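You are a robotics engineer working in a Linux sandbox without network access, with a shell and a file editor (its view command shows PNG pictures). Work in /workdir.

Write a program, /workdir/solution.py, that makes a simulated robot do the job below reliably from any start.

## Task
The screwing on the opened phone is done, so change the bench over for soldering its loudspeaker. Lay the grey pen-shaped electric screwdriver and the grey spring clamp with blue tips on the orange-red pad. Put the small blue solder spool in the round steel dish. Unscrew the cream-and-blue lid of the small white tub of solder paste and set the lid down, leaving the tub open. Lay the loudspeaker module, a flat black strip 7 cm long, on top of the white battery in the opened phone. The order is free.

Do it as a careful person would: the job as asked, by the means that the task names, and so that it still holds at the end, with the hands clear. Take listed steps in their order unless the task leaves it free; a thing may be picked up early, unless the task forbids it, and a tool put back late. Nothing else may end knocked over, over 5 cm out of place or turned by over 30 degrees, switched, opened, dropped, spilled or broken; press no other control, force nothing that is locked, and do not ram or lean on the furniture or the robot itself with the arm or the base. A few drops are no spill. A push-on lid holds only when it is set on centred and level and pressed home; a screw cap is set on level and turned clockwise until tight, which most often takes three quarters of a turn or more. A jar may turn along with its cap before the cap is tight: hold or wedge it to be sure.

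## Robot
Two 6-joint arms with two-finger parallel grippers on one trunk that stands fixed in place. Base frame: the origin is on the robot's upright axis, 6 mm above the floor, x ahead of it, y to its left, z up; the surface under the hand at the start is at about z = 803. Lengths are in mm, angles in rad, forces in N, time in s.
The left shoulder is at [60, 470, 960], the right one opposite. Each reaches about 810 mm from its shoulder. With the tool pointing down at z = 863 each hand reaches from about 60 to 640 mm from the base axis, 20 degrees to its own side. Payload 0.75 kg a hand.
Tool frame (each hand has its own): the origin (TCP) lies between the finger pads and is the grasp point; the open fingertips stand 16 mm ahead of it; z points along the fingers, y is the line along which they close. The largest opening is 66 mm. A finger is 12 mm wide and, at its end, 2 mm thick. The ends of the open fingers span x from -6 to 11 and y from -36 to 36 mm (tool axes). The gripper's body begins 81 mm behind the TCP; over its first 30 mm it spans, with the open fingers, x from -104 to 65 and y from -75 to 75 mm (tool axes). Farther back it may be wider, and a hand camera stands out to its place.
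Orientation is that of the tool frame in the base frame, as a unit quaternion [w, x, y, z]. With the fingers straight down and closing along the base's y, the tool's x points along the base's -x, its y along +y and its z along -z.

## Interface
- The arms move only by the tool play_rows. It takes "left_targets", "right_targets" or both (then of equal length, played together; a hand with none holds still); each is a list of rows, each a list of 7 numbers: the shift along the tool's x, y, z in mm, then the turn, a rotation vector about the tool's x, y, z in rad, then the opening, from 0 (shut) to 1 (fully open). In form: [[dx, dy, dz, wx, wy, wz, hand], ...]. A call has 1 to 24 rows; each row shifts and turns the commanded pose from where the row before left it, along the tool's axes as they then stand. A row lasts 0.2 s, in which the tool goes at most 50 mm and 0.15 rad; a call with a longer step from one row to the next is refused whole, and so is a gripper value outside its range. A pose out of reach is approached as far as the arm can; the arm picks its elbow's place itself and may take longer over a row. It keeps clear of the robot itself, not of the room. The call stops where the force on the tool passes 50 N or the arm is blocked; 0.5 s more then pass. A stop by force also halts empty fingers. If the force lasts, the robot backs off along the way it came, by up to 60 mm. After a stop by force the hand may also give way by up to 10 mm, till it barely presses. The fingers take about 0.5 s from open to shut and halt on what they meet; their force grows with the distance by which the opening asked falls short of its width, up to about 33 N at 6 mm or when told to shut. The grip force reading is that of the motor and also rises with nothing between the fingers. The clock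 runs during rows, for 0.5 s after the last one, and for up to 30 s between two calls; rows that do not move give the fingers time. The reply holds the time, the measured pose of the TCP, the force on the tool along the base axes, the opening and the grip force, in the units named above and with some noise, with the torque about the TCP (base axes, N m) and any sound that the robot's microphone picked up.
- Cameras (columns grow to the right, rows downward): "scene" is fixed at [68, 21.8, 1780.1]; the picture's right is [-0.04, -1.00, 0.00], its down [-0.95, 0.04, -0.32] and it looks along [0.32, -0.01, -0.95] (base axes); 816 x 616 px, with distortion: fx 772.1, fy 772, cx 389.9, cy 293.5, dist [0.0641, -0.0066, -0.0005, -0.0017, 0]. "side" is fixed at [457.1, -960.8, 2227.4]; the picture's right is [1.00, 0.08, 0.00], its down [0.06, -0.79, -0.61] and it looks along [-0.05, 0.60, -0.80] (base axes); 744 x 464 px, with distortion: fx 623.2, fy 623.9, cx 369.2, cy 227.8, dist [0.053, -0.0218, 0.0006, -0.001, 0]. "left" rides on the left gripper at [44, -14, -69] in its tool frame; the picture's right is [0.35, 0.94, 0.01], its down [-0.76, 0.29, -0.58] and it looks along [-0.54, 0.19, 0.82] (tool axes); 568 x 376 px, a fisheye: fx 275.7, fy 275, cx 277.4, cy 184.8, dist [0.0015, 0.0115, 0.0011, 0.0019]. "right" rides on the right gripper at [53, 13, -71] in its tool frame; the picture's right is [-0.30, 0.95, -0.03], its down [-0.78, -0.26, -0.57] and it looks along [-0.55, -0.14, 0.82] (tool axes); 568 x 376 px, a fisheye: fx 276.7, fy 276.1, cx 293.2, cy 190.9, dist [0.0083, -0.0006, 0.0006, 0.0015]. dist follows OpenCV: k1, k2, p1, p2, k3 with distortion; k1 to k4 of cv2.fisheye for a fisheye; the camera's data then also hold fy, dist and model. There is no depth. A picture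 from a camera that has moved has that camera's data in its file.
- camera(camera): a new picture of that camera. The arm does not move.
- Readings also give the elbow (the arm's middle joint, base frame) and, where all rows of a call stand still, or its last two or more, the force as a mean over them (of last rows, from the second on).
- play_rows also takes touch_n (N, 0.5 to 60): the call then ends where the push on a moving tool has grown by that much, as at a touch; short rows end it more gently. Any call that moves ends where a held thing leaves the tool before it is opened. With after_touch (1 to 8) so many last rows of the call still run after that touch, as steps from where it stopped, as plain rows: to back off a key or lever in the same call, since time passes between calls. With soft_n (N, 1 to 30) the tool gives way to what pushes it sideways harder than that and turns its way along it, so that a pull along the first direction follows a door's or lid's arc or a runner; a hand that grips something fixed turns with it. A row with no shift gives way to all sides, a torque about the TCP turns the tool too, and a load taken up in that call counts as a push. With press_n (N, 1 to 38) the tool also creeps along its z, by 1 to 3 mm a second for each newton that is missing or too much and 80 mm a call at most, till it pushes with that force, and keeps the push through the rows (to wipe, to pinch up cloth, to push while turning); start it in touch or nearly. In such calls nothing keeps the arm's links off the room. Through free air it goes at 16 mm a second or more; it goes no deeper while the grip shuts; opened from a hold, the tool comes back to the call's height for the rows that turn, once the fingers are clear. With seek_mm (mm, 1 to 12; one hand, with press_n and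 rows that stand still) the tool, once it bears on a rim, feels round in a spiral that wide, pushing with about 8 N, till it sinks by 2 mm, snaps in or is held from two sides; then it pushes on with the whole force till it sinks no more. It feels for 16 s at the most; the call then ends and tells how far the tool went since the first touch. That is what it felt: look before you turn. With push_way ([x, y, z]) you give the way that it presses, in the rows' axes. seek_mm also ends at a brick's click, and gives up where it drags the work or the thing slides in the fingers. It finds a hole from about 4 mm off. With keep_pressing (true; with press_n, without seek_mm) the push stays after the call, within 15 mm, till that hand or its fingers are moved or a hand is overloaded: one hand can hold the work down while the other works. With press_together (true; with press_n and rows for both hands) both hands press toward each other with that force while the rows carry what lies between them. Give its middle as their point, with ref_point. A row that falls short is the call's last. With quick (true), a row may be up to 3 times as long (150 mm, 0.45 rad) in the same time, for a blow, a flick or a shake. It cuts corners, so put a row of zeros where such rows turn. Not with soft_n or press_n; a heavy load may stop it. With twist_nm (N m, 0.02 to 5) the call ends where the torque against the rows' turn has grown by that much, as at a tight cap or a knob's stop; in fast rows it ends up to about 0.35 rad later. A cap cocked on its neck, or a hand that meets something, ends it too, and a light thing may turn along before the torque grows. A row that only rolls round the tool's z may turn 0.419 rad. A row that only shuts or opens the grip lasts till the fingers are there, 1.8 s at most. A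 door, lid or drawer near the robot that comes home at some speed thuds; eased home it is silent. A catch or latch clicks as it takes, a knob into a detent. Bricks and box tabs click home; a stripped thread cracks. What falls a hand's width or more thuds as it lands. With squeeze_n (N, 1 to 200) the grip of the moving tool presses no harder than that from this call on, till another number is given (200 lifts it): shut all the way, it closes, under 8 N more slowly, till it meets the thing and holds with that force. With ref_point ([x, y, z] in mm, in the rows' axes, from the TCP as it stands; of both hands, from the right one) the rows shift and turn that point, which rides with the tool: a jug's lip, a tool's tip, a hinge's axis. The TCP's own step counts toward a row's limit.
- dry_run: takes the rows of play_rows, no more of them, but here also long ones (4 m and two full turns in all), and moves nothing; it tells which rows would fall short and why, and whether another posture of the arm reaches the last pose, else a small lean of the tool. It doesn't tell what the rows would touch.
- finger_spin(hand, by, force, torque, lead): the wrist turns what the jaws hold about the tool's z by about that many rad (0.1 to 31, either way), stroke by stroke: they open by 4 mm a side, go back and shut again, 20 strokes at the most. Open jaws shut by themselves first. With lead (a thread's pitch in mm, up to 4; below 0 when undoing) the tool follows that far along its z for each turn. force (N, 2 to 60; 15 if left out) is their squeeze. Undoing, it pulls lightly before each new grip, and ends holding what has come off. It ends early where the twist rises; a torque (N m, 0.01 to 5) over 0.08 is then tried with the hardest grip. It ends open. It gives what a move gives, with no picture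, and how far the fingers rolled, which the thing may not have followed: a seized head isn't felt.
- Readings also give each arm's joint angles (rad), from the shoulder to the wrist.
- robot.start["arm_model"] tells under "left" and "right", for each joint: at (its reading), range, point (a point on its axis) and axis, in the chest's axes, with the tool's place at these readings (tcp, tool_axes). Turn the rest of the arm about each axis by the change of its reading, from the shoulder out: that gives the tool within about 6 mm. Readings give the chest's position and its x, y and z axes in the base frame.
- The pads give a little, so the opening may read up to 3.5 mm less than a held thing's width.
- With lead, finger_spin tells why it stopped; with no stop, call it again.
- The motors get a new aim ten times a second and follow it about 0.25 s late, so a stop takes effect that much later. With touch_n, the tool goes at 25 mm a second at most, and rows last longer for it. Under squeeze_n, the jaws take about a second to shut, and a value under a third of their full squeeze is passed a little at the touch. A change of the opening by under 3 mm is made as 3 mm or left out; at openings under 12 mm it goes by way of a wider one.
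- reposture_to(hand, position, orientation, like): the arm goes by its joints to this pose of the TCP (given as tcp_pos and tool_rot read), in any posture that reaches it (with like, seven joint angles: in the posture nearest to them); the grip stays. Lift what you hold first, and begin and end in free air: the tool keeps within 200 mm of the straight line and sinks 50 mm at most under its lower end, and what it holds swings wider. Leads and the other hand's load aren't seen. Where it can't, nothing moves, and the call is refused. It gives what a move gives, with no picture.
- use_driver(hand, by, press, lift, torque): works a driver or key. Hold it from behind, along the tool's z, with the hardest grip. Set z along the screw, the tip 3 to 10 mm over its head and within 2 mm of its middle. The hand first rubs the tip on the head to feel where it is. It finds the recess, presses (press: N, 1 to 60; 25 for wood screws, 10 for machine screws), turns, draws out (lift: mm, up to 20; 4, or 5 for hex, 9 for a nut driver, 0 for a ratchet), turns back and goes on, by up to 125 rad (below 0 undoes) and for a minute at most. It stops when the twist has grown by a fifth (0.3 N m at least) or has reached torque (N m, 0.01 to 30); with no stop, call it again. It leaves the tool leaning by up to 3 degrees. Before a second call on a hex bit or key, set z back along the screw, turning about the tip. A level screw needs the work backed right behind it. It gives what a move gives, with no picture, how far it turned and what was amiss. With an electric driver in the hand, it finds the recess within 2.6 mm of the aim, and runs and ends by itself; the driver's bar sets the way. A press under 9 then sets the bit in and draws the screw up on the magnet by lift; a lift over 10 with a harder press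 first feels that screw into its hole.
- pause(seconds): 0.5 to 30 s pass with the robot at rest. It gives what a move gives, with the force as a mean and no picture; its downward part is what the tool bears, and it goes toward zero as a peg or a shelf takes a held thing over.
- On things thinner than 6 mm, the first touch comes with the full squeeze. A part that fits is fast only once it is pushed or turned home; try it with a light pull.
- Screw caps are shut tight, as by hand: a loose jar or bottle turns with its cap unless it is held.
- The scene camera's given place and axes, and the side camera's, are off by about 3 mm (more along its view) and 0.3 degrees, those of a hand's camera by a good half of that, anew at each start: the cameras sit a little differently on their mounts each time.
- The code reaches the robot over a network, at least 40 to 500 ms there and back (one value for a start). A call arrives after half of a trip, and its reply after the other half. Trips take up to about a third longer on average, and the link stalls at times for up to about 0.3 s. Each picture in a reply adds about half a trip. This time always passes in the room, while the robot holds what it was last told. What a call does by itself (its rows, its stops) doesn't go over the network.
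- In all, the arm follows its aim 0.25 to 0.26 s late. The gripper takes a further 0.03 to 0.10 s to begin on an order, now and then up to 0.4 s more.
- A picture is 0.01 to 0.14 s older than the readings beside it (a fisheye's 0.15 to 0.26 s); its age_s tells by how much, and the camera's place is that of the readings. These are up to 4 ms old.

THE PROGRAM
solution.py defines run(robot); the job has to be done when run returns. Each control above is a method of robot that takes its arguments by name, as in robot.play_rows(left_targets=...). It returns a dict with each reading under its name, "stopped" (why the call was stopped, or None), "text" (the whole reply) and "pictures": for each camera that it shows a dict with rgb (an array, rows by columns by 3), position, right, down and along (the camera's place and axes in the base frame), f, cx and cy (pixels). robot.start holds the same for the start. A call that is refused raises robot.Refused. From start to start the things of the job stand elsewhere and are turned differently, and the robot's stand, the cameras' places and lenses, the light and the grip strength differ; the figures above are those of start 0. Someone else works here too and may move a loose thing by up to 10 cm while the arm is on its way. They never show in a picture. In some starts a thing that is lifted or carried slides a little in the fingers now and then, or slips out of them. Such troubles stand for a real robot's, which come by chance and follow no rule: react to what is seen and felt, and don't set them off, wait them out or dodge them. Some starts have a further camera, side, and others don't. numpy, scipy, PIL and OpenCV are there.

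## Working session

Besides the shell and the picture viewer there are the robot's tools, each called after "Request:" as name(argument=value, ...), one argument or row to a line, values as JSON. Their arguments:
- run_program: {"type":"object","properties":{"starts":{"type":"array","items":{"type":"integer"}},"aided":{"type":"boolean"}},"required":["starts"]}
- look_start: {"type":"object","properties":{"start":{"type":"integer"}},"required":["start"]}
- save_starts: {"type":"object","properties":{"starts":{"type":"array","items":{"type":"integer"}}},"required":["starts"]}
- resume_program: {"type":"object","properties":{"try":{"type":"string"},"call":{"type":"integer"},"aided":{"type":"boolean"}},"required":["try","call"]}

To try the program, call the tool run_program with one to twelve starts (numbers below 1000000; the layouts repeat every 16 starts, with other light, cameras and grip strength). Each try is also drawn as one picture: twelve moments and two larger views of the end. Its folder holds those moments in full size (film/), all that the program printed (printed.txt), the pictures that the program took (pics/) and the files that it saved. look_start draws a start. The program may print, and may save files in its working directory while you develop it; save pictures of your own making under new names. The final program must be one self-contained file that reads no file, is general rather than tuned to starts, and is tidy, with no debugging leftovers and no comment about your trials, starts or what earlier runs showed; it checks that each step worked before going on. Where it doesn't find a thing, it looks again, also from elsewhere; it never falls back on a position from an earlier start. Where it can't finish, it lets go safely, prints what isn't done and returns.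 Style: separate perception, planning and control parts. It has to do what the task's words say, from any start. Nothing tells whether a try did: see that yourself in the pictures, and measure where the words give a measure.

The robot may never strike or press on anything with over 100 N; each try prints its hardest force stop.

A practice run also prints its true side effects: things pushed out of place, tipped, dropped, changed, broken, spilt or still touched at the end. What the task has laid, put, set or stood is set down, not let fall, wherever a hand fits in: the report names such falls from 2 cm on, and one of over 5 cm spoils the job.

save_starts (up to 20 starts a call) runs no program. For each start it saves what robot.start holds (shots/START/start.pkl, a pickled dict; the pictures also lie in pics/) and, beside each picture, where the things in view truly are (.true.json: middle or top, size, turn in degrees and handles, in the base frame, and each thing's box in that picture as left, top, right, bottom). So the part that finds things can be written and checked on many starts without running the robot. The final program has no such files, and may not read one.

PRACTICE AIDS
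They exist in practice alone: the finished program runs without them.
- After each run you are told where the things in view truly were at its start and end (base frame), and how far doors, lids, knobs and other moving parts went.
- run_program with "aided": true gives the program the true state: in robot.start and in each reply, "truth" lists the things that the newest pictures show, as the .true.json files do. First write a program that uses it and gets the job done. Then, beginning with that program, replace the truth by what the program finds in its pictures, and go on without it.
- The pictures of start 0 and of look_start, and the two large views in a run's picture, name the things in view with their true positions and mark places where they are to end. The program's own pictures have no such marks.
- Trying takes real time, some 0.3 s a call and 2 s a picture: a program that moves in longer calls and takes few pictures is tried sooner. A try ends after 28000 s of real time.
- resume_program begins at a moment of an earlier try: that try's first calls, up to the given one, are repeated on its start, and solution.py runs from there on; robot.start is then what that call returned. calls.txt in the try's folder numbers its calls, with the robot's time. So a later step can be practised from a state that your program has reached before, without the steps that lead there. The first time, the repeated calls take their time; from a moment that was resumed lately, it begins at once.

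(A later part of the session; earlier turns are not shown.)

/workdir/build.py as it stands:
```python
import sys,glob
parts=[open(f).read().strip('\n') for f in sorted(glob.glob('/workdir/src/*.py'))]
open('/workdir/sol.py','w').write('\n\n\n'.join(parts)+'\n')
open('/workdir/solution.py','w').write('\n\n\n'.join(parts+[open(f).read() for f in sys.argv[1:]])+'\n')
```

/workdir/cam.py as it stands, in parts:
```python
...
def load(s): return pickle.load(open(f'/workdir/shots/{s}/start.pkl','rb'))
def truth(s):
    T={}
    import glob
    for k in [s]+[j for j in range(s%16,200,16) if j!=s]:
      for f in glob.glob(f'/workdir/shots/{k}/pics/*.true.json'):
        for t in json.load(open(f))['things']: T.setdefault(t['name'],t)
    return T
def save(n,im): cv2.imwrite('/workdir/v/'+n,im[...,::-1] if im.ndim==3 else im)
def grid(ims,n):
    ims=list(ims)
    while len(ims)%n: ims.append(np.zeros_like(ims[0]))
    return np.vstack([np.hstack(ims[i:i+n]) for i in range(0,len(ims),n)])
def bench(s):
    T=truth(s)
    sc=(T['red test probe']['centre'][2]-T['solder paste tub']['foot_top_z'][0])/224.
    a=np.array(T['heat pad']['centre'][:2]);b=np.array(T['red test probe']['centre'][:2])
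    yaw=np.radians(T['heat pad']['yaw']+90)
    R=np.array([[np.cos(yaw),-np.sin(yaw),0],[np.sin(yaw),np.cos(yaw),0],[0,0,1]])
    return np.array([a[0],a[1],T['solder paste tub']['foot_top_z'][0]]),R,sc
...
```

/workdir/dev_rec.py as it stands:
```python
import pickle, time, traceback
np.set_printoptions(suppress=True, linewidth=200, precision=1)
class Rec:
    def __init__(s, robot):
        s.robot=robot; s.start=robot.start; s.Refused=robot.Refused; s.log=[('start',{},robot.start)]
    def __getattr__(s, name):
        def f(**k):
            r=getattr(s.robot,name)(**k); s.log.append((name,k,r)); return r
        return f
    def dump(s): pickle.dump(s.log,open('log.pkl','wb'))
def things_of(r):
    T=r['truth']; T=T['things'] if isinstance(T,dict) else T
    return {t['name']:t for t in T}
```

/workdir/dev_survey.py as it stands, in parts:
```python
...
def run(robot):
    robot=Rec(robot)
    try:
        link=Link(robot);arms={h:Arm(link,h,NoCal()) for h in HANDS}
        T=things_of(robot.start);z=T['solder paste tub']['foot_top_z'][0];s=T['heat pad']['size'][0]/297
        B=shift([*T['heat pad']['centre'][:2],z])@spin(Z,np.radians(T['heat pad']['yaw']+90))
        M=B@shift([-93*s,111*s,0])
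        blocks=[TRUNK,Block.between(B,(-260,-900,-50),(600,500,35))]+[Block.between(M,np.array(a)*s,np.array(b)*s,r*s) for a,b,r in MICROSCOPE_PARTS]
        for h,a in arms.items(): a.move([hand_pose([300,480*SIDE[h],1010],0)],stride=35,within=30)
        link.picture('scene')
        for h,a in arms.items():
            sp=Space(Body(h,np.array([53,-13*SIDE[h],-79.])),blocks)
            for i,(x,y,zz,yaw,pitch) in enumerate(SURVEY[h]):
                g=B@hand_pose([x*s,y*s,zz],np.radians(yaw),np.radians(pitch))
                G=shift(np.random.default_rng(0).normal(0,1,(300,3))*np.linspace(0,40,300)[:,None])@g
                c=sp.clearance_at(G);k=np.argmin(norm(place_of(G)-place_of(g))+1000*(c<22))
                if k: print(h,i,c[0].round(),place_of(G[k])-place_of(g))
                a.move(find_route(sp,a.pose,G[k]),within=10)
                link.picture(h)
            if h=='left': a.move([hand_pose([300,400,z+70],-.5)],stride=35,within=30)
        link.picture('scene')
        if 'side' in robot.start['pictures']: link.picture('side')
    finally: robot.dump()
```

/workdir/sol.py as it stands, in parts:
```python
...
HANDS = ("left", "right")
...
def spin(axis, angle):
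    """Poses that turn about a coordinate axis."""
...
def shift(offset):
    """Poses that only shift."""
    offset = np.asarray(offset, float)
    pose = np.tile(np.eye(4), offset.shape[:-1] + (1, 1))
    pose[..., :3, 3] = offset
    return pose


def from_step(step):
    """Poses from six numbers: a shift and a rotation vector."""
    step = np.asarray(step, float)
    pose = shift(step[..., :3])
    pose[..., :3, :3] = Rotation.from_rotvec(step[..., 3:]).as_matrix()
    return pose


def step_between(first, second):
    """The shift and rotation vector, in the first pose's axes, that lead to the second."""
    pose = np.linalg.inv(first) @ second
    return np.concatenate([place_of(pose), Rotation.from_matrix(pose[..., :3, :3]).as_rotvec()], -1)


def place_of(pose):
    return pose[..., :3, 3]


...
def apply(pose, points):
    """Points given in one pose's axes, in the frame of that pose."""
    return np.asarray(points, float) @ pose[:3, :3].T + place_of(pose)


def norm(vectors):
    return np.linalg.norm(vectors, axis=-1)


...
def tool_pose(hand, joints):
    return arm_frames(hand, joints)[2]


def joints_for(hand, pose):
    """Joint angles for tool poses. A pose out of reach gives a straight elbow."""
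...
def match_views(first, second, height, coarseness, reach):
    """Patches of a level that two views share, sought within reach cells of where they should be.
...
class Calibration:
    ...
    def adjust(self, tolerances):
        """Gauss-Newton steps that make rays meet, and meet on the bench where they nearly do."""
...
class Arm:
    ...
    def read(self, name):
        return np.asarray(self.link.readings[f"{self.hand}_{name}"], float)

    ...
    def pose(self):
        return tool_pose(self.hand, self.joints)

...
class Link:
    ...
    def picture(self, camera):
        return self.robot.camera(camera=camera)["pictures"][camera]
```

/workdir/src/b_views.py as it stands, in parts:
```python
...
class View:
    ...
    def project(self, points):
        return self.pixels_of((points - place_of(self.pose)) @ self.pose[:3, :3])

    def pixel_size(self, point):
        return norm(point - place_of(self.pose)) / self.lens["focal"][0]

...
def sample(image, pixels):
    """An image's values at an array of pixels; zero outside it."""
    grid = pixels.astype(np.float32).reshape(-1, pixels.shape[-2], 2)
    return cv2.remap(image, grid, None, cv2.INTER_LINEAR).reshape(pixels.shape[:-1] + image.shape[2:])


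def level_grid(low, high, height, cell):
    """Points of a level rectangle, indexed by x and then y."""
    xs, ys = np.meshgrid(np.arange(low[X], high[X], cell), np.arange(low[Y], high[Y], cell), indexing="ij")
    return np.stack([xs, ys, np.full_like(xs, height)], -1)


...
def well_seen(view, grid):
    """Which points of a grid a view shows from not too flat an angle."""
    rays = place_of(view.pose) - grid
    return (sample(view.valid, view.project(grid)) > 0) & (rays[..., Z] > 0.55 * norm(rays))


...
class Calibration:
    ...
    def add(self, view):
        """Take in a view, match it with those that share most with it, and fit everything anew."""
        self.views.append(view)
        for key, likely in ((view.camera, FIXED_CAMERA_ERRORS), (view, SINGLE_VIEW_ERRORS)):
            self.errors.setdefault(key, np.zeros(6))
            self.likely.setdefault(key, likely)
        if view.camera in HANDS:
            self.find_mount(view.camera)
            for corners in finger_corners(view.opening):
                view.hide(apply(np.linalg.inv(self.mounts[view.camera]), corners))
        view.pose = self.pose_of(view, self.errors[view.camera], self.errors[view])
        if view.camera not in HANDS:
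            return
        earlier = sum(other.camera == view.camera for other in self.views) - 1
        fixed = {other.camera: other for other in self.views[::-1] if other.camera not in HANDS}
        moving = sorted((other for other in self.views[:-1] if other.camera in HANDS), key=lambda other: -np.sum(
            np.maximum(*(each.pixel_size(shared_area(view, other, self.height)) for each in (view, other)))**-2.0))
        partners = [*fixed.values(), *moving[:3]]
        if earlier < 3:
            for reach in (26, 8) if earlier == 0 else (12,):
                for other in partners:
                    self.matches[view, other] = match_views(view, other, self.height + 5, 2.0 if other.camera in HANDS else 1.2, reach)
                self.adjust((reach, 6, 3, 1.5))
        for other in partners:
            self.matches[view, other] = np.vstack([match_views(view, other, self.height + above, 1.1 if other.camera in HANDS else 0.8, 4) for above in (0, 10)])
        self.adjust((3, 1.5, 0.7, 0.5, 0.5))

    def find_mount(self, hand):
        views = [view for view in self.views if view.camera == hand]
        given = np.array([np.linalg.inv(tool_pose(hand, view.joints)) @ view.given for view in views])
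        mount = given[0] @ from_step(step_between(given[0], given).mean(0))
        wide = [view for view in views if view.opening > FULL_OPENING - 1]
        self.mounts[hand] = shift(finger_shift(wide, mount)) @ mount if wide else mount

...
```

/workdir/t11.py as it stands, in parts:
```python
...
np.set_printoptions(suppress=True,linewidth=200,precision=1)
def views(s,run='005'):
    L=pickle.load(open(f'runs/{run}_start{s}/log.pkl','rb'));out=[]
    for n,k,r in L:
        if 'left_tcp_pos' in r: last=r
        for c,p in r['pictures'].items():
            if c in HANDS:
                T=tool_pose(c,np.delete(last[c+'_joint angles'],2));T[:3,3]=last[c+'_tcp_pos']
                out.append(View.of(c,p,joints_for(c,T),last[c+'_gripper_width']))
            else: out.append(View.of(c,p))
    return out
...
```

```bash
cd /workdir && cat > t12.py <<'E'
from t11 import *
for s in map(int,sys.argv[1:]):
    C=pickle.load(open(f'v/cal{s}.pkl','rb'));z=cam.bench(s)[0][2]
    for h in HANDS:
        V=[v for v in C.views if v.camera==h]
        given = np.array([np.linalg.inv(tool_pose(h, view.joints)) @ view.given for view in V])
        mount = given[0] @ from_step(step_between(given[0], given).mean(0))
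        for v in V: v.joints=joints_for(h,v.given@np.linalg.inv(mount))
    for rep in range(2):
        for (a,b) in C.matches: C.matches[a,b]=np.vstack([match_views(a,b,C.height+ab,1.1 if b.camera in HANDS else .8,[8,4][rep]) for ab in(0,10)])
        C.adjust([5,3,3,1.5,1.5,1.5,1,1,1,1]+[.7]*8+[.5]*8)
    pairs,P,m,r,c=C.stats
    print(s,'dz',round(C.height-z,1),'miss',np.percentile(abs(m/c),[50,80])*10,'scene',C.errors['scene']*[1,1,1,1e3,1e3,1e3])
    for h in HANDS:
        print('  ',C.errors[h]*([1e3]*10+[1]*3+[1e3]*3))
        for i,v in enumerate(C.views):
            k=(pairs==i).any(1)
            if v.camera==h: print('       ',C.errors[v]*[1,1,1,1e3,1e3,1e3],k.sum(),np.median(abs(m/c)[k]).round(2),v.joints)
E
python3 t12.py 5 12 15
```

```text
5 dz 2.0 miss [1.5 4.8] scene [-0.   0.1 -8.9  0.4 -7.4 -4.2]
   [ 11.2 -14.   25.2 -24.3   6.5  23.2  17.6  17.4  -3.9 -13.8  -0.4   0.1  -0.1  -0.2   2.1  -0.1]
        [-0.1 -0.6  1.7  1.1 -2.   6. ] 595 0.13 [ 0.9  0.1  1.4 -0.   1.6  0.9]
        [  1.7   5.   -2.4  -5.4   0.4 -10.4] 753 0.13 [ 0.8  0.   1.8 -0.   1.3  0.4]
        [ -1.9  -0.9  -1.    0.9  -3.  -15.4] 610 0.11 [ 0.6  0.1  1.9  0.   1.1 -0.8]
        [-1.3  0.8  0.3  1.2  1.6 22.7] 569 0.09 [0.8 0.2 1.8 0.  1.1 1.9]
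        [  0.6   0.2   0.5  -1.8   1.  -21.3] 227 0.16 [ 0.8  0.2  2.1  0.1  0.5 -0.2]
        [-0.1 -4.2  0.5  3.6  5.6 18.3] 421 0.08 [ 0.8 -0.1  2.2 -0.3  0.8  1. ]
   [ 4.7 13.6 -0.8  5.6  1.6 45.1  4.1  1.4  1.4 -3.   0.6 -0.6  0.3  0.9 -2.   0.2]
        [ 0.  -0.1 -0.4 -5.8  1.6 -0.3] 447 0.22 [0.9 0.3 1.2 0.  1.6 0.9]
        [ 1.6 -2.4  0.6  1.1  2.7  8.5] 499 0.2 [ 0.9  0.3  1.5 -0.   1.4  0.4]
        [ 1.9  1.   0.2  4.5 -6.1  1.1] 324 0.25 [0.7 0.3 1.6 0.  1.2 1.5]
        [ 0.2  0.5  0.6  5.2 -0.3  7.4] 319 0.17 [ 0.7  1.   0.5 -0.   1.7 -1.9]
        [ -1.1  -1.    0.8  -2.3  -4.9 -10. ] 318 0.18 [ 0.8  0.5  1.3  0.   1.3 -0.8]
        [-0.7  0.1 -1.  -1.2  3.4 -6.3] 96 0.15 [ 1.   0.5  1.5  0.2  0.6 -0.4]
12 dz 4.0 miss [1.5 4.2] scene [-0.7  3.6 -0.6 -4.2  1.  -1.5]
   [-17.3 -15.2   9.   54.6  13.9  10.7   8.9   3.5  -1.8  -1.7  -0.3  -0.   -0.2  -0.8   1.3  -0. ]
        [-0.3 -0.1  0.3 -1.9 -2.1 -0.8] 510 0.13 [0.7 0.2 1.5 0.  1.5 0.7]
        [ 0.1  0.4  0.2 -2.7 -0.3 -5.9] 756 0.12 [ 0.8  0.1  1.8 -0.   1.3  0.3]
        [-0.4  0.  -0.7  1.7 -1.4 -8.1] 689 0.1 [ 0.7  0.1  1.9  0.   1.2 -0.9]
        [-0.7  0.6  0.  -1.3  2.6 17.1] 538 0.09 [ 0.9  0.3  1.7 -0.   1.1  1.8]
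        [ 0.5  0.2 -0.2  0.1  0.2 -8.9] 198 0.19 [ 0.9  0.2  2.   0.2  0.5 -0.4]
        [-0.1 -1.3 -0.3  2.6  3.2  6.5] 434 0.11 [ 0.8 -0.   2.2 -0.2  0.8  0.9]
   [  1.4  -2.6  20.4   6.4 -29.9 -14.4   4.5   7.2  -0.6  -1.    0.1  -0.4   0.2   1.6  -1.1   0. ]
        [ 0.3  0.  -0.2 -0.7 -0.1  1.7] 652 0.2 [ 0.7  0.2  1.5 -0.   1.4  0.7]
        [ 0.9 -2.5 -0.6 -2.2 -1.6  7.5] 478 0.24 [ 1.   0.1  1.7 -0.   1.3  0.7]
        [ 1.2  1.1  0.9  4.1  0.2 -9.6] 324 0.3 [0.8 0.1 2.  0.  1.1 1.8]
        [-0.3  0.8  1.   3.3 -1.3 13.8] 297 0.19 [ 0.7  0.5  1.3 -0.   1.4 -1.7]
        [ -1.2  -0.7   0.5  -1.3  -3.  -11.6] 427 0.19 [ 0.8  0.3  1.7  0.   1.2 -0.6]
        [-0.5  0.  -0.9 -0.3  3.8 -2. ] 88 0.17 [ 1.1  0.3  1.8 -0.   0.5  0.1]
15 dz 2.0 miss [1.8 5.2] scene [-2.4  1.9  6.6 -5.  -0.3  8.2]
   [ 19.7   3.1  10.4 -37.   -7.5  12.3  23.5  10.2   0.1   2.   -0.4   0.3  -0.2   0.6   0.9  -0.1]
        [-0.6  0.3  1.1 -0.7 -5.   0.2] 228 0.26 [ 0.6  0.4  1.2 -0.   1.6  0.6]
        [ 0.1  1.7 -1.6 -0.2  2.5 -1. ] 715 0.16 [ 1.   0.   2.1 -0.   1.1  0.6]
        [-0.8 -0.6 -0.1  0.5 -2.4 -5.2] 585 0.16 [ 0.8  0.1  2.2  0.   0.9 -0.6]
        [-0.2  1.1 -0.6  0.4  0.8  7.4] 492 0.14 [ 1.   0.2  2.  -0.   0.9  2.1]
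        [ 0.   0.   0.   2.3  2.  -5.7] 430 0.22 [ 1.   0.1  2.3 -0.1  0.3  0.1]
        [ 0.2 -1.4  0.7 -1.2  3.6  4.2] 410 0.14 [ 1.1  0.   2.4 -0.4  0.6  1.4]
   [-31.1  12.4   6.7  85.3  10.5 -39.3  -4.9  13.4  -0.2  -9.7  -0.2  -0.2   0.2  -2.9  -0.7  -0.1]
        [-0.1 -0.5  0.2  0.1  1.4  3.8] 595 0.25 [ 0.8  0.4  1.3 -0.   1.4  0.8]
        [ 0.3 -1.5 -0.4 -0.6 -0.7  4.5] 523 0.2 [ 1.1  0.2  1.8 -0.   1.1  0.7]
        [ 0.6  0.9  1.   2.   3.5 -4.1] 439 0.26 [0.9 0.2 2.  0.  0.9 1.8]
        [-0.3  0.4  0.  -1.  -3.5  3.2] 337 0.24 [ 0.8  0.6  1.4  0.   1.2 -1.7]
        [-0.6 -0.4  0.5 -1.7 -1.3 -3.6] 420 0.18 [ 0.9  0.4  1.7  0.   1.  -0.6]
        [-0.4  0.5 -0.9 -3.9 -0.6 -4. ] 192 0.11 [ 1.2  0.5  1.8  0.   0.3 -0. ]
```

```bash
cd /workdir
sed -i 's/^def views/import sol\nsol.SINGLE_VIEW_ERRORS[:]*=3\ndef views/' t11.py
python3 - <<'E'
import re
s=open('/workdir/src/b_views.py').read()
s=s.replace("self.adjust((3, 1.5, 0.7, 0.5, 0.5))","self.adjust((4, 2, 1.5, 1, 1, 0.7, 0.7, 0.5, 0.5))")
s=s.replace("""        wide = [view""","""        for view in views:
            view.joints = joints_for(hand, view.given @ np.linalg.inv(mount))
        wide = [view""")
open('/workdir/src/b_views.py','w').write(s)
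E
python3 build.py; python3 t11.py 2 5 8 12 14 15 | grep dz
cat > t13.py <<'E'
from t11 import *
name=sys.argv[1];L,W,zz,cell=map(float,sys.argv[2:6]);n=int(sys.argv[6]);ims=[]
for s in (2,5,8,12,14,15):
    C=pickle.load(open(f'v/cal{s}.pkl','rb'));t=cam.truth(s)[name];sc=cam.bench(s)[2]
    print(s,round(sc,3),np.array(t['size'])/sc,t.get('tilt'),(np.array(t.get('foot_top_z',0))-cam.bench(s)[0][2])/sc)
    F=shift([*t.get('centre',t.get('top'))[:2],C.height])@spin(Z,np.radians(t['yaw']))
    G=apply(F,level_grid((-L,-W),(L,W),zz,cell)*sc)
    V=sorted(C.views,key=lambda v:-well_seen(v,G[::10,::10]).mean()**3/v.pixel_size(place_of(F))*((v.pose[2,3]-C.height)/norm(place_of(v.pose)-place_of(F)))**2)
    for v in V[:n]:
        im=sample(v.rgb,v.project(G)).transpose(1,0,2)[::-1].copy()
        for x in range(-100,101,10):
            for y in range(-100,101,10): cv2.circle(im,(int((x+L)/cell),int((W-y)/cell)),2 if x==0 and y==0 else 1,(0,255,0),-1)
        ims.append(im)
cam.save('h.jpg',cam.grid(ims,int(sys.argv[7])))
E
python3 t13.py "electric screwdriver" 90 30 10 .25 2 2
```

```text
2 dz 3.2 miss [2.4 5.9] own rms [1.6 1.8 1.5 9.2 7.9 5.5] scene [ -0.4  -2.2  12.6  -6.9 -10.    1.6]
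5 dz 2.0 miss [2.  5.7] own rms [ 1.9  1.8  1.4  5.9  3.5 12.8] scene [-1.3  0.8  2.8  4.4 -7.5 -0.6]
8 dz 6.2 miss [2.1 5.3] own rms [0.9 1.2 0.9 3.4 3.3 3.6] scene [ 1.3 -0.6  6.7  1.3  1.1  0.6]
12 dz 5.6 miss [1.8 5. ] own rms [1.1 1.4 1.4 3.8 4.2 9.6] scene [ -1.3  -0.3   8.8 -11.3   3.3  -0.8]
14 dz -1.8 miss [2.2 5.7] own rms [1.2 1.2 1.3 6.1 4.5 3.7] scene [-3.1  1.5 11.1  2.1  6.3 -4.6]
15 dz 0.0 miss [2.3 6.1] own rms [1.4 2.2 1.6 9.1 6.3 6.2] scene [ -4.3  -5.7  11.3 -21.2   5.    0.3]
2 0.92 [153.3  16.3  16.3] 4 [ 0.  19.6]
5 1.009 [153.6  16.8  16.8] 5 [ 0.  19.8]
8 0.978 [153.4  16.4  16.4] 4 [ 0.  19.4]
12 1.009 [154.6  16.8  16.8] 4 [ 0.  19.8]
14 0.911 [153.7  16.5  16.5] 5 [-1.1 19.8]
15 0.915 [154.1  16.4  16.4] 4 [-1.1 18.6]
```

View /workdir/v/h.jpg

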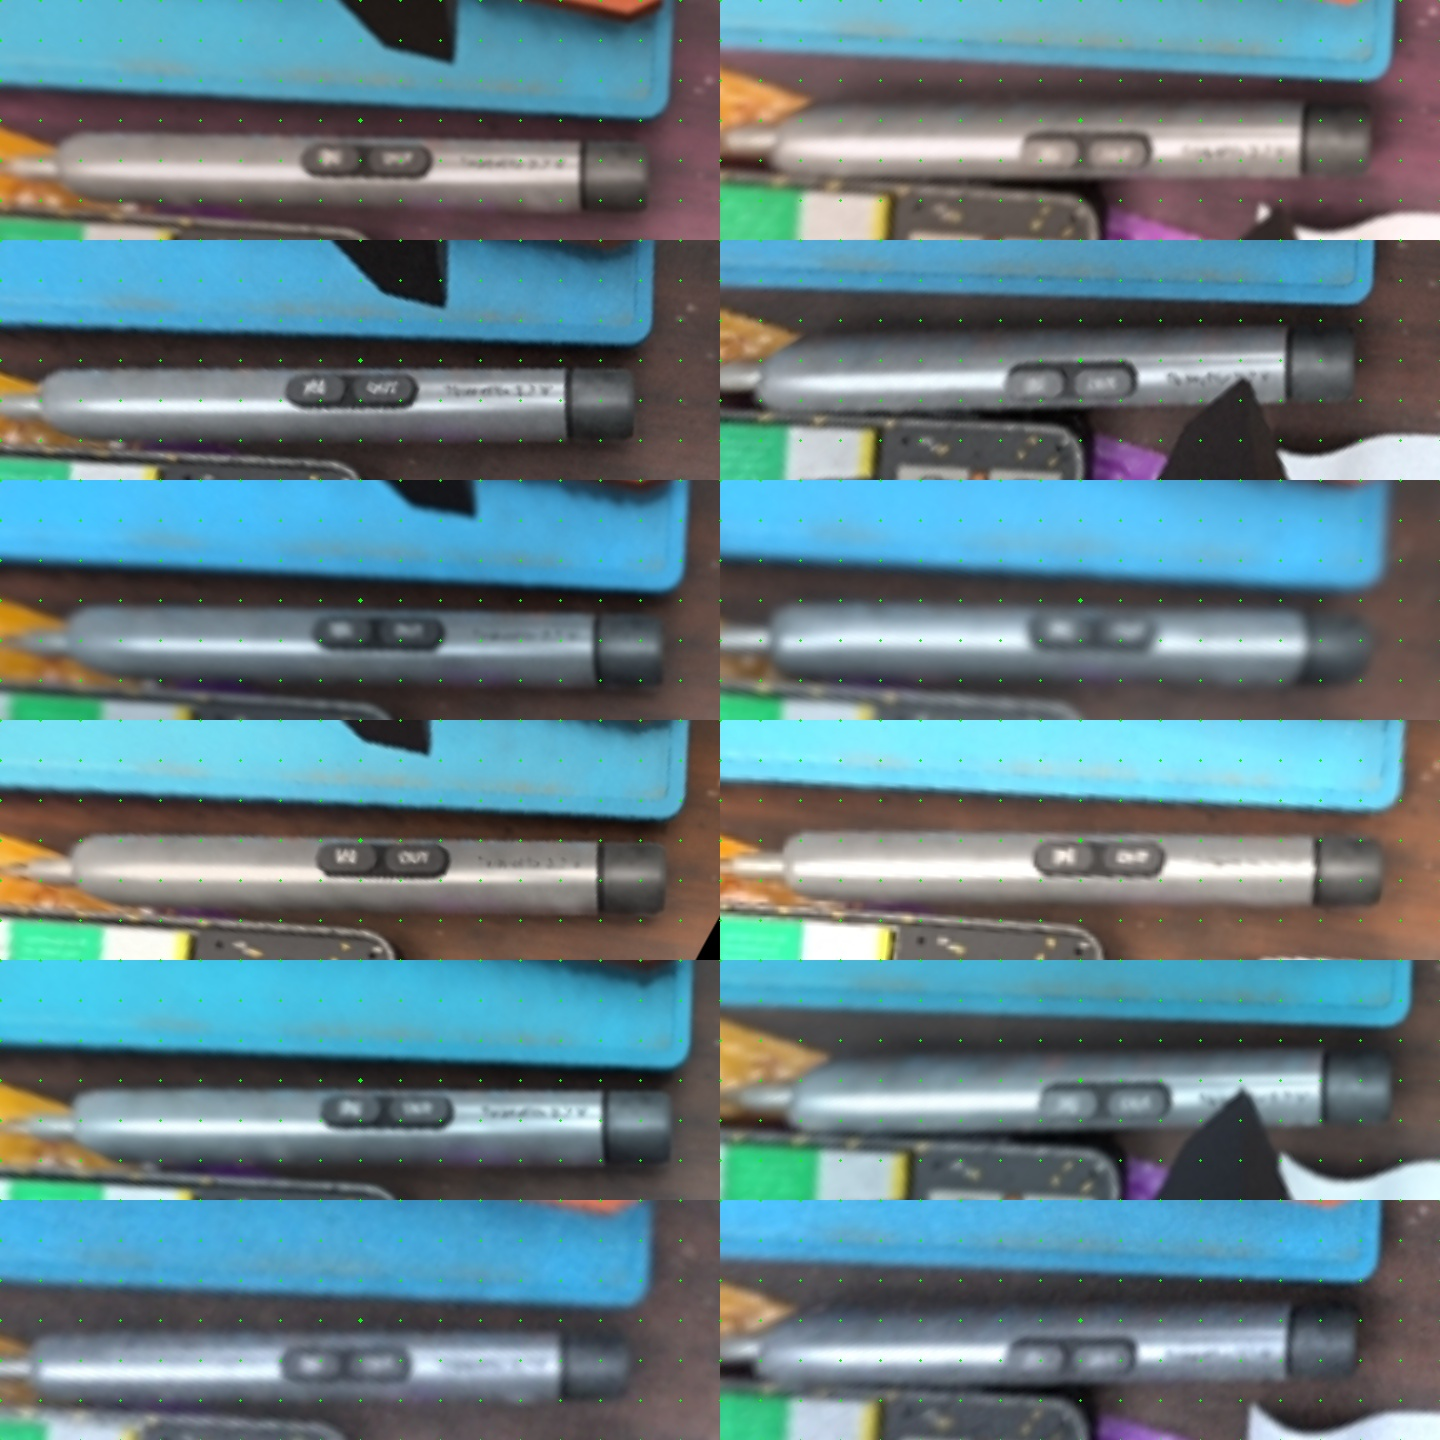

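```bash
cd /workdir && sed -i 's/^                link.picture(h)/                link.readings=robot.pause(seconds=0.6);link.picture(h)/' dev_survey.py && python3 build.py dev_rec.py dev_survey.py && grep -n pause solution.py
```

```text
756:                link.readings=robot.pause(seconds=0.6);link.picture(h)
```

Request:
run_program(
  starts=[1,3,4,7,9,10],
  aided=true,
)

```text
start 1: the program ran to its end; ended at 65 s after 39 calls; force stops 0; side effects: none; picture: runs/006_start1/film.png
truly, at the start (base frame, mm): electric screwdriver middle [338.0, -78.0, 783.0], turned -85.0 degrees; heat pad middle [472.0, -12.0, 789.0], turned -93.0 degrees; solder spool middle [302.0, 230.0, 787.0], turned 52.0 degrees; parts dish top [318.0, 340.0, 776.0], turned -105.0 degrees; solder paste tub middle [305.0, 172.0, 783.0], turned -96.0 degrees; loudspeaker module middle [315.0, 100.0, 776.0], turned -3.0 degrees; phone battery middle [283.0, 10.0, 781.0], turned -90.0 degrees; spring clamp middle [263.0, -216.0, 780.0], turned -3.0 degrees; red test probe middle [343.0, 93.0, 990.0], turned 101.0 degrees; focus knob middle [470.0, 135.0, 1114.0], turned to -0.0 degrees (shut -150.0, open 150.0); tighten button middle [339.0, -74.0, 793.0], slid to -0.0 (shut 0.0, open 1.0); loosen button middle [340.0, -90.0, 793.0], slid to -0.0 (shut 0.0, open 1.0); microscope head middle [386.0, 99.0, 1114.0], slid to -0.0 (shut -20.0, open 20.0); flat screwdriver middle [414.0, 323.0, 799.0], turned -89.0 degrees; heat-shrink sleeve middle [413.0, -97.0, 795.0], turned -132.0 degrees; screwdriver bit middle [331.0, 5.0, 784.0], turned to 0.0 degrees (shut 0.0, open 360.0)
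truly, at the end (base frame, mm): electric screwdriver middle [338.0, -78.0, 783.0], turned -85.0 degrees; heat pad middle [472.0, -12.0, 789.0], turned -93.0 degrees; solder spool middle [302.0, 230.0, 787.0], turned 52.0 degrees; parts dish top [318.0, 340.0, 776.0], turned -105.0 degrees; solder paste tub middle [305.0, 172.0, 783.0], turned -96.0 degrees; loudspeaker module middle [315.0, 100.0, 776.0], turned -3.0 degrees; phone battery middle [283.0, 10.0, 781.0], turned -90.0 degrees; spring clamp middle [263.0, -216.0, 780.0], turned -3.0 degrees; phone screw middle [251.0, 71.0, 782.0], turned -89.0 degrees; opened phone middle [283.0, -4.0, 781.0], turned -89.0 degrees; parts dish middle [318.0, 340.0, 784.0], turned -105.0 degrees; padded envelope middle [287.0, -23.0, 775.0], turned -104.0 degrees; screwdriver bit middle [331.0, 5.0, 784.0], turned to 0.0 degrees (shut 0.0, open 360.0); sim tray middle [372.0, 65.0, 784.0], turned 16.0 degrees; tighten button middle [339.0, -74.0, 793.0], slid to -0.0 (shut 0.0, open 1.0); shield can middle [401.0, 47.0, 791.0], turned -61.0 degrees
truly, parts that move: focus knob turns from -150 (shut) to 150 (open) degrees: -0 at the start, -0 to -0 on the way, -0 at the end; tighten button slides from 0 (shut) to 1 (open) mm: -0 at the start, -0 to -0 on the way, -0 at the end; loosen button slides from 0 (shut) to 1 (open) mm: -0 at the start, -0 to -0 on the way, -0 at the end; microscope head slides from -20 (shut) to 20 (open) mm: -0 at the start, -0 to -0 on the way, -0 at the end; screwdriver bit turns from 0 (shut) to 360 (open) degrees: 0 at the start, 0 to 0 on the way, 0 at the end; pliers arm turns from 0 (shut) to 28 (open) degrees: 0 at the start, 0 to 0 on the way, 0 at the end; spray trigger turns from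 0 (shut) to 22 (open) degrees: -0 at the start, -0 to -0 on the way, -0 at the end; sprung jaw slides from 0 (shut) to 15 (open) mm: -0 at the start, -0 to -0 on the way, -0 at the end

start 3: the program ran to its end; ended at 69 s after 39 calls; force stops 0; side effects: none; picture: runs/006_start3/film.png
truly, at the start (base frame, mm): electric screwdriver middle [367.0, -111.0, 824.0], turned -84.0 degrees; heat pad middle [504.0, -40.0, 830.0], turned -92.0 degrees; solder spool middle [321.0, 208.0, 828.0], turned 47.0 degrees; parts dish top [314.0, 340.0, 816.0], turned -79.0 degrees; solder paste tub middle [316.0, 132.0, 823.0], turned -100.0 degrees; loudspeaker module middle [339.0, 73.0, 816.0], turned -2.0 degrees; phone battery middle [308.0, -22.0, 822.0], turned -88.0 degrees; spring clamp middle [296.0, -256.0, 820.0], turned -10.0 degrees; tighten button middle [368.0, -108.0, 834.0], slid to -0.0 (shut 0.0, open 1.0); loosen button middle [369.0, -125.0, 834.0], slid to -0.0 (shut 0.0, open 1.0); red test probe middle [368.0, 66.0, 1039.0], turned 102.0 degrees; screwdriver bit middle [358.0, -25.0, 825.0], turned to -0.0 degrees (shut 0.0, open 360.0); opened phone middle [308.0, -36.0, 822.0], turned -88.0 degrees; padded envelope middle [313.0, -55.0, 815.0], turned -103.0 degrees; heat-shrink sleeve middle [445.0, -129.0, 836.0], turned -130.0 degrees; flat screwdriver middle [438.0, 308.0, 841.0], turned -88.0 degrees
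truly, at the end (base frame, mm): electric screwdriver middle [367.0, -111.0, 824.0], turned -84.0 degrees; heat pad middle [504.0, -40.0, 830.0], turned -92.0 degrees; solder spool middle [321.0, 208.0, 828.0], turned 47.0 degrees; parts dish top [314.0, 340.0, 816.0], turned -79.0 degrees; solder paste tub middle [316.0, 132.0, 823.0], turned -100.0 degrees; loudspeaker module middle [339.0, 73.0, 816.0], turned -2.0 degrees; phone battery middle [308.0, -22.0, 822.0], turned -88.0 degrees; spring clamp middle [296.0, -256.0, 820.0], turned -10.0 degrees; phone screw middle [273.0, 42.0, 822.0], turned -88.0 degrees; opened phone middle [308.0, -36.0, 822.0], turned -88.0 degrees; parts dish middle [314.0, 340.0, 825.0], turned -79.0 degrees; padded envelope middle [313.0, -55.0, 815.0], turned -103.0 degrees; screwdriver bit middle [358.0, -25.0, 825.0], turned to -0.0 degrees (shut 0.0, open 360.0); phone screw middle [277.0, -73.0, 822.0], turned -88.0 degrees; sim tray middle [399.0, 38.0, 825.0], turned 17.0 degrees; tighten button middle [368.0, -108.0, 834.0], slid to -0.0 (shut 0.0, open 1.0)
truly, parts that move: tighten button slides from 0 (shut) to 1 (open) mm: -0 at the start, -0 to -0 on the way, -0 at the end; loosen button slides from 0 (shut) to 1 (open) mm: -0 at the start, -0 to -0 on the way, -0 at the end; screwdriver bit turns from 0 (shut) to 360 (open) degrees: -0 at the start, -0 to -0 on the way, -0 at the end; spray trigger turns from 0 (shut) to 22 (open) degrees: -0 at the start, -0 to -0 on the way, -0 at the end; pliers arm turns from 0 (shut) to 28 (open) degrees: -0 at the start, -0 to -0 on the way, -0 at the end; sprung jaw slides from 0 (shut) to 16 (open) mm: -0 at the start, -0 to -0 on the way, -0 at the end; clamp arm turns from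 0 (shut) to 26 (open) degrees: -0 at the start, -0 to -0 on the way, -0 at the end; tweezers leg turns from 0 (shut) to 4 (open) degrees: -0 at the start, -0 to -0 on the way, -0 at the end

start 4: the program ran to its end; ended at 67 s after 39 calls; force stops 0; side effects: none; picture: runs/006_start4/film.png
truly, at the start (base frame, mm): electric screwdriver middle [376.0, -187.0, 807.0], turned -88.0 degrees; heat pad middle [516.0, -127.0, 813.0], turned -96.0 degrees; solder spool middle [357.0, 62.0, 811.0], turned 37.0 degrees; parts dish top [344.0, 256.0, 800.0], turned -89.0 degrees; solder paste tub middle [352.0, 113.0, 806.0], turned -82.0 degrees; loudspeaker module middle [361.0, -4.0, 799.0], turned -6.0 degrees; phone battery middle [324.0, -94.0, 805.0], turned -92.0 degrees; spring clamp middle [302.0, -323.0, 804.0], turned -8.0 degrees; red test probe middle [390.0, -12.0, 1020.0], turned 97.0 degrees; microscope head middle [434.0, -8.0, 1147.0], slid to -0.0 (shut -21.0, open 21.0); loosen button middle [377.0, -200.0, 817.0], slid to -0.0 (shut 0.0, open 1.0); tighten button middle [376.0, -183.0, 817.0], slid to -0.0 (shut 0.0, open 1.0); focus knob middle [522.0, 24.0, 1147.0], turned to -0.0 degrees (shut -150.0, open 150.0); tub lid middle [352.0, 113.0, 818.0], turned -43.0 degrees; heat-shrink sleeve middle [451.0, -210.0, 819.0], turned -135.0 degrees; lint-free wipe middle [312.0, -265.0, 800.0], its own corners [[271.0, -229.0, 798.0], [269.0, -300.0, 798.0], [354.0, -301.0, 798.0], [355.0, -234.0, 798.0]], 100% lying open
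truly, at the end (base frame, mm): electric screwdriver middle [376.0, -187.0, 807.0], turned -88.0 degrees; heat pad middle [516.0, -127.0, 813.0], turned -96.0 degrees; solder spool middle [357.0, 62.0, 811.0], turned 37.0 degrees; parts dish top [344.0, 256.0, 800.0], turned -89.0 degrees; solder paste tub middle [352.0, 113.0, 806.0], turned -82.0 degrees; loudspeaker module middle [361.0, -4.0, 799.0], turned -6.0 degrees; phone battery middle [324.0, -94.0, 805.0], turned -92.0 degrees; spring clamp middle [302.0, -323.0, 804.0], turned -8.0 degrees; opened phone middle [324.0, -108.0, 805.0], turned -92.0 degrees; padded envelope middle [326.0, -128.0, 799.0], turned -107.0 degrees; screwdriver bit middle [373.0, -102.0, 808.0], turned to 0.0 degrees (shut 0.0, open 360.0); phone screw middle [290.0, -143.0, 805.0], turned -92.0 degrees; sim tray middle [418.0, -42.0, 808.0], turned 13.0 degrees; tighten button middle [376.0, -183.0, 817.0], slid to -0.0 (shut 0.0, open 1.0); shield can middle [447.0, -62.0, 815.0], turned -64.0 degrees; loosen button middle [377.0, -200.0, 817.0], slid to -0.0 (shut 0.0, open 1.0)
truly, parts that move: microscope head slides from -21 (shut) to 21 (open) mm: -0 at the start, -0 to -0 on the way, -0 at the end; loosen button slides from 0 (shut) to 1 (open) mm: -0 at the start, -0 to -0 on the way, -0 at the end; tighten button slides from 0 (shut) to 1 (open) mm: -0 at the start, -0 to -0 on the way, -0 at the end; focus knob turns from -150 (shut) to 150 (open) degrees: -0 at the start, -0 to -0 on the way, -0 at the end; screwdriver bit turns from 0 (shut) to 360 (open) degrees: 0 at the start, 0 to 0 on the way, 0 at the end; spray trigger turns from 0 (shut) to 22 (open) degrees: -0 at the start, -0 to -0 on the way, -0 at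 the end; sprung jaw slides from 0 (shut) to 15 (open) mm: -0 at the start, -0 to -0 on the way, -0 at the end; clamp arm turns from 0 (shut) to 26 (open) degrees: -0 at the start, -0 to -0 on the way, -0 at the end

start 7: the program ran to its end; ended at 84 s after 39 calls; force stops 0; side effects: none; picture: runs/006_start7/film.png
truly, at the start (base frame, mm): electric screwdriver middle [388.0, -50.0, 717.0], turned -76.0 degrees; heat pad middle [499.0, 28.0, 723.0], turned -84.0 degrees; solder spool middle [322.0, 142.0, 721.0], turned -167.0 degrees; parts dish top [297.0, 327.0, 711.0], turned -81.0 degrees; solder paste tub middle [304.0, 203.0, 717.0], turned -95.0 degrees; loudspeaker module middle [342.0, 107.0, 710.0], turned 6.0 degrees; phone battery middle [326.0, 21.0, 715.0], turned -80.0 degrees; spring clamp middle [339.0, -182.0, 714.0], turned 2.0 degrees; focus knob middle [477.0, 161.0, 1020.0], turned to -0.0 degrees (shut -150.0, open 150.0); red test probe middle [368.0, 104.0, 907.0], turned 107.0 degrees; microscope head middle [406.0, 116.0, 1020.0], slid to -0.0 (shut -19.0, open 19.0); flat screwdriver middle [400.0, 323.0, 732.0], turned -80.0 degrees; red jumper lead middle [449.0, 364.0, 715.0]; tin lid middle [479.0, 355.0, 710.0], turned -69.0 degrees; red pliers middle [487.0, 407.0, 712.0], turned -134.0 degrees; pliers arm middle [476.0, 411.0, 712.0], turned to -0.0 degrees (shut 0.0, open 28.0)
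truly, at the end (base frame, mm): electric screwdriver middle [388.0, -50.0, 717.0], turned -76.0 degrees; heat pad middle [499.0, 28.0, 723.0], turned -84.0 degrees; solder spool middle [322.0, 142.0, 721.0], turned -167.0 degrees; parts dish top [297.0, 327.0, 711.0], turned -81.0 degrees; solder paste tub middle [304.0, 203.0, 717.0], turned -95.0 degrees; loudspeaker module middle [342.0, 107.0, 710.0], turned 6.0 degrees; phone battery middle [326.0, 21.0, 715.0], turned -80.0 degrees; spring clamp middle [339.0, -182.0, 714.0], turned 2.0 degrees; opened phone middle [328.0, 9.0, 715.0], turned -80.0 degrees; padded envelope middle [334.0, -8.0, 710.0], turned -95.0 degrees; screwdriver bit middle [370.0, 24.0, 718.0], turned to 0.0 degrees (shut 0.0, open 360.0); phone screw middle [305.0, -27.0, 716.0], turned -80.0 degrees; parts dish middle [297.0, 327.0, 718.0], turned -81.0 degrees; sim tray middle [398.0, 83.0, 718.0], turned 25.0 degrees; tighten button middle [388.0, -47.0, 726.0], slid to -0.0 (shut 0.0, open 1.0); shield can middle [427.0, 72.0, 724.0], turned -52.0 degrees
truly, parts that move: focus knob turns from -150 (shut) to 150 (open) degrees: -0 at the start, -0 to -0 on the way, -0 at the end; microscope head slides from -19 (shut) to 19 (open) mm: -0 at the start, -0 to -0 on the way, -0 at the end; pliers arm turns from 0 (shut) to 28 (open) degrees: -0 at the start, -0 to -0 on the way, -0 at the end; loosen button slides from 0 (shut) to 1 (open) mm: -0 at the start, -0 to -0 on the way, -0 at the end; tighten button slides from 0 (shut) to 1 (open) mm: -0 at the start, -0 to -0 on the way, -0 at the end; spray trigger turns from 0 (shut) to 22 (open) degrees: -0 at the start, -0 to -0 on the way, -0 at the end; button slides from 0 (shut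) to 1 (open) mm: -0 at the start, -0 to -0 on the way, -0 at the end; sprung jaw slides from 0 (shut) to 14 (open) mm: -0 at the start, -0 to -0 on the way, -0 at the end
left 3 -1000.0 [-17.6  22.6  70.4]
left 4 9.0 [13.9 -3.7  9.1]

start 9: the program ran to its end; ended at 76 s after 39 calls; force stops 0; side effects: none; picture: runs/006_start9/film.png
truly, at the start (base frame, mm): electric screwdriver middle [430.0, -87.0, 737.0], turned -76.0 degrees; heat pad middle [542.0, -8.0, 742.0], turned -84.0 degrees; solder spool middle [344.0, 109.0, 741.0], turned 122.0 degrees; parts dish top [348.0, 295.0, 730.0], turned -88.0 degrees; solder paste tub middle [363.0, 181.0, 736.0], turned -91.0 degrees; loudspeaker module middle [382.0, 72.0, 730.0], turned 6.0 degrees; phone battery middle [367.0, -15.0, 735.0], turned -80.0 degrees; spring clamp middle [380.0, -226.0, 733.0], turned 4.0 degrees; red test probe middle [409.0, 69.0, 928.0], turned 96.0 degrees; microscope head middle [448.0, 82.0, 1043.0], slid to -0.0 (shut -19.0, open 19.0); focus knob middle [519.0, 126.0, 1043.0], turned to -0.0 degrees (shut -150.0, open 150.0); loosen button middle [433.0, -98.0, 745.0], slid to -0.0 (shut 0.0, open 1.0); tighten button middle [430.0, -84.0, 746.0], slid to -0.0 (shut 0.0, open 1.0); lint-free wipe middle [388.0, -167.0, 731.0], its own corners [[345.0, -143.0, 728.0], [357.0, -206.0, 728.0], [432.0, -191.0, 728.0], [420.0, -132.0, 728.0]], 100% lying open; clamp arm middle [388.0, -234.0, 734.0], turned to -0.0 degrees (shut 0.0, open 26.0); small USB connector middle [452.0, -203.0, 731.0], turned 116.0 degrees
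truly, at the end (base frame, mm): electric screwdriver middle [430.0, -87.0, 737.0], turned -76.0 degrees; heat pad middle [542.0, -8.0, 742.0], turned -84.0 degrees; solder spool middle [344.0, 109.0, 741.0], turned 122.0 degrees; parts dish top [348.0, 295.0, 730.0], turned -88.0 degrees; solder paste tub middle [363.0, 181.0, 736.0], turned -91.0 degrees; loudspeaker module middle [382.0, 72.0, 730.0], turned 6.0 degrees; phone battery middle [367.0, -15.0, 735.0], turned -80.0 degrees; spring clamp middle [380.0, -226.0, 733.0], turned 4.0 degrees; opened phone middle [369.0, -27.0, 735.0], turned -80.0 degrees; phone screw middle [384.0, 47.0, 735.0], turned -80.0 degrees; padded envelope middle [375.0, -44.0, 729.0], turned -95.0 degrees; screwdriver bit middle [411.0, -12.0, 737.0], turned to -0.0 degrees (shut 0.0, open 360.0); phone screw middle [346.0, -64.0, 735.0], turned -80.0 degrees; sim tray middle [439.0, 48.0, 738.0], turned 25.0 degrees; tighten button middle [430.0, -84.0, 746.0], slid to -0.0 (shut 0.0, open 1.0); parts dish middle [348.0, 295.0, 738.0], turned -88.0 degrees
truly, parts that move: microscope head slides from -19 (shut) to 19 (open) mm: -0 at the start, -0 to -0 on the way, -0 at the end; focus knob turns from -150 (shut) to 150 (open) degrees: -0 at the start, -0 to -0 on the way, -0 at the end; loosen button slides from 0 (shut) to 1 (open) mm: -0 at the start, -0 to -0 on the way, -0 at the end; tighten button slides from 0 (shut) to 1 (open) mm: -0 at the start, -0 to -0 on the way, -0 at the end; clamp arm turns from 0 (shut) to 26 (open) degrees: -0 at the start, -0 to -0 on the way, -0 at the end; spray trigger turns from 0 (shut) to 22 (open) degrees: -0 at the start, -0 to -0 on the way, -0 at the end; pliers arm turns from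 0 (shut) to 28 (open) degrees: -0 at the start, -0 to -0 on the way, 0 at the end; sprung jaw slides from 0 (shut) to 14 (open) mm: -0 at the start, -0 to -0 on the way, -0 at the end
left 3 -1000.0 [-3.8 -1.7 13.1]

start 10: the program ran to its end; ended at 80 s after 39 calls; force stops 0; side effects: none; picture: runs/006_start10/film.png
truly, at the start (base frame, mm): electric screwdriver middle [394.0, -98.0, 814.0], turned -81.0 degrees; heat pad middle [526.0, -20.0, 820.0], turned -88.0 degrees; solder spool middle [316.0, 209.0, 818.0], turned -118.0 degrees; parts dish top [322.0, 319.0, 806.0], turned -102.0 degrees; solder paste tub middle [337.0, 145.0, 813.0], turned -100.0 degrees; loudspeaker module middle [356.0, 82.0, 806.0], turned 2.0 degrees; phone battery middle [331.0, -13.0, 812.0], turned -84.0 degrees; spring clamp middle [328.0, -241.0, 811.0], turned -3.0 degrees; red test probe middle [385.0, 77.0, 1027.0], turned 105.0 degrees; tighten button middle [394.0, -95.0, 824.0], slid to -0.0 (shut 0.0, open 1.0); loosen button middle [397.0, -111.0, 824.0], slid to -0.0 (shut 0.0, open 1.0); padded envelope middle [337.0, -46.0, 805.0], turned -99.0 degrees; opened phone middle [332.0, -26.0, 812.0], turned -84.0 degrees; microscope head middle [429.0, 87.0, 1155.0], slid to -0.0 (shut -21.0, open 21.0); screwdriver bit middle [380.0, -14.0, 815.0], turned to 0.0 degrees (shut 0.0, open 360.0); lint-free wipe middle [341.0, -184.0, 807.0], its own corners [[296.0, -153.0, 805.0], [303.0, -224.0, 805.0], [387.0, -214.0, 805.0], [380.0, -148.0, 805.0]], 100% lying open
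truly, at the end (base frame, mm): electric screwdriver middle [394.0, -98.0, 814.0], turned -81.0 degrees; heat pad middle [526.0, -20.0, 820.0], turned -88.0 degrees; solder spool middle [316.0, 209.0, 818.0], turned -118.0 degrees; parts dish top [322.0, 319.0, 806.0], turned -102.0 degrees; solder paste tub middle [337.0, 145.0, 813.0], turned -100.0 degrees; loudspeaker module middle [356.0, 82.0, 806.0], turned 2.0 degrees; phone battery middle [331.0, -13.0, 812.0], turned -84.0 degrees; spring clamp middle [328.0, -241.0, 811.0], turned -3.0 degrees; opened phone middle [332.0, -26.0, 812.0], turned -84.0 degrees; phone screw middle [356.0, 54.0, 812.0], turned -84.0 degrees; padded envelope middle [337.0, -46.0, 805.0], turned -99.0 degrees; phone screw middle [304.0, -65.0, 812.0], turned -84.0 degrees; screwdriver bit middle [380.0, -14.0, 815.0], turned to 0.0 degrees (shut 0.0, open 360.0); parts dish middle [322.0, 319.0, 815.0], turned -102.0 degrees; sim tray middle [417.0, 51.0, 815.0], turned 20.0 degrees; tighten button middle [394.0, -95.0, 824.0], slid to -0.0 (shut 0.0, open 1.0)
truly, parts that move: tighten button slides from 0 (shut) to 1 (open) mm: -0 at the start, -0 to -0 on the way, -0 at the end; loosen button slides from 0 (shut) to 1 (open) mm: -0 at the start, -0 to -0 on the way, -0 at the end; microscope head slides from -21 (shut) to 21 (open) mm: -0 at the start, -0 to -0 on the way, -0 at the end; screwdriver bit turns from 0 (shut) to 360 (open) degrees: 0 at the start, 0 to 0 on the way, 0 at the end; spray trigger turns from 0 (shut) to 22 (open) degrees: -0 at the start, -0 to -0 on the way, -0 at the end; pliers arm turns from 0 (shut) to 28 (open) degrees: -0 at the start, -0 to -0 on the way, -0 at the end; sprung jaw slides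 from 0 (shut) to 16 (open) mm: -0 at the start, -0 to -0 on the way, -0 at the end; clamp arm turns from 0 (shut) to 26 (open) degrees: -0 at the start, -0 to -0 on the way, -0 at the end
```

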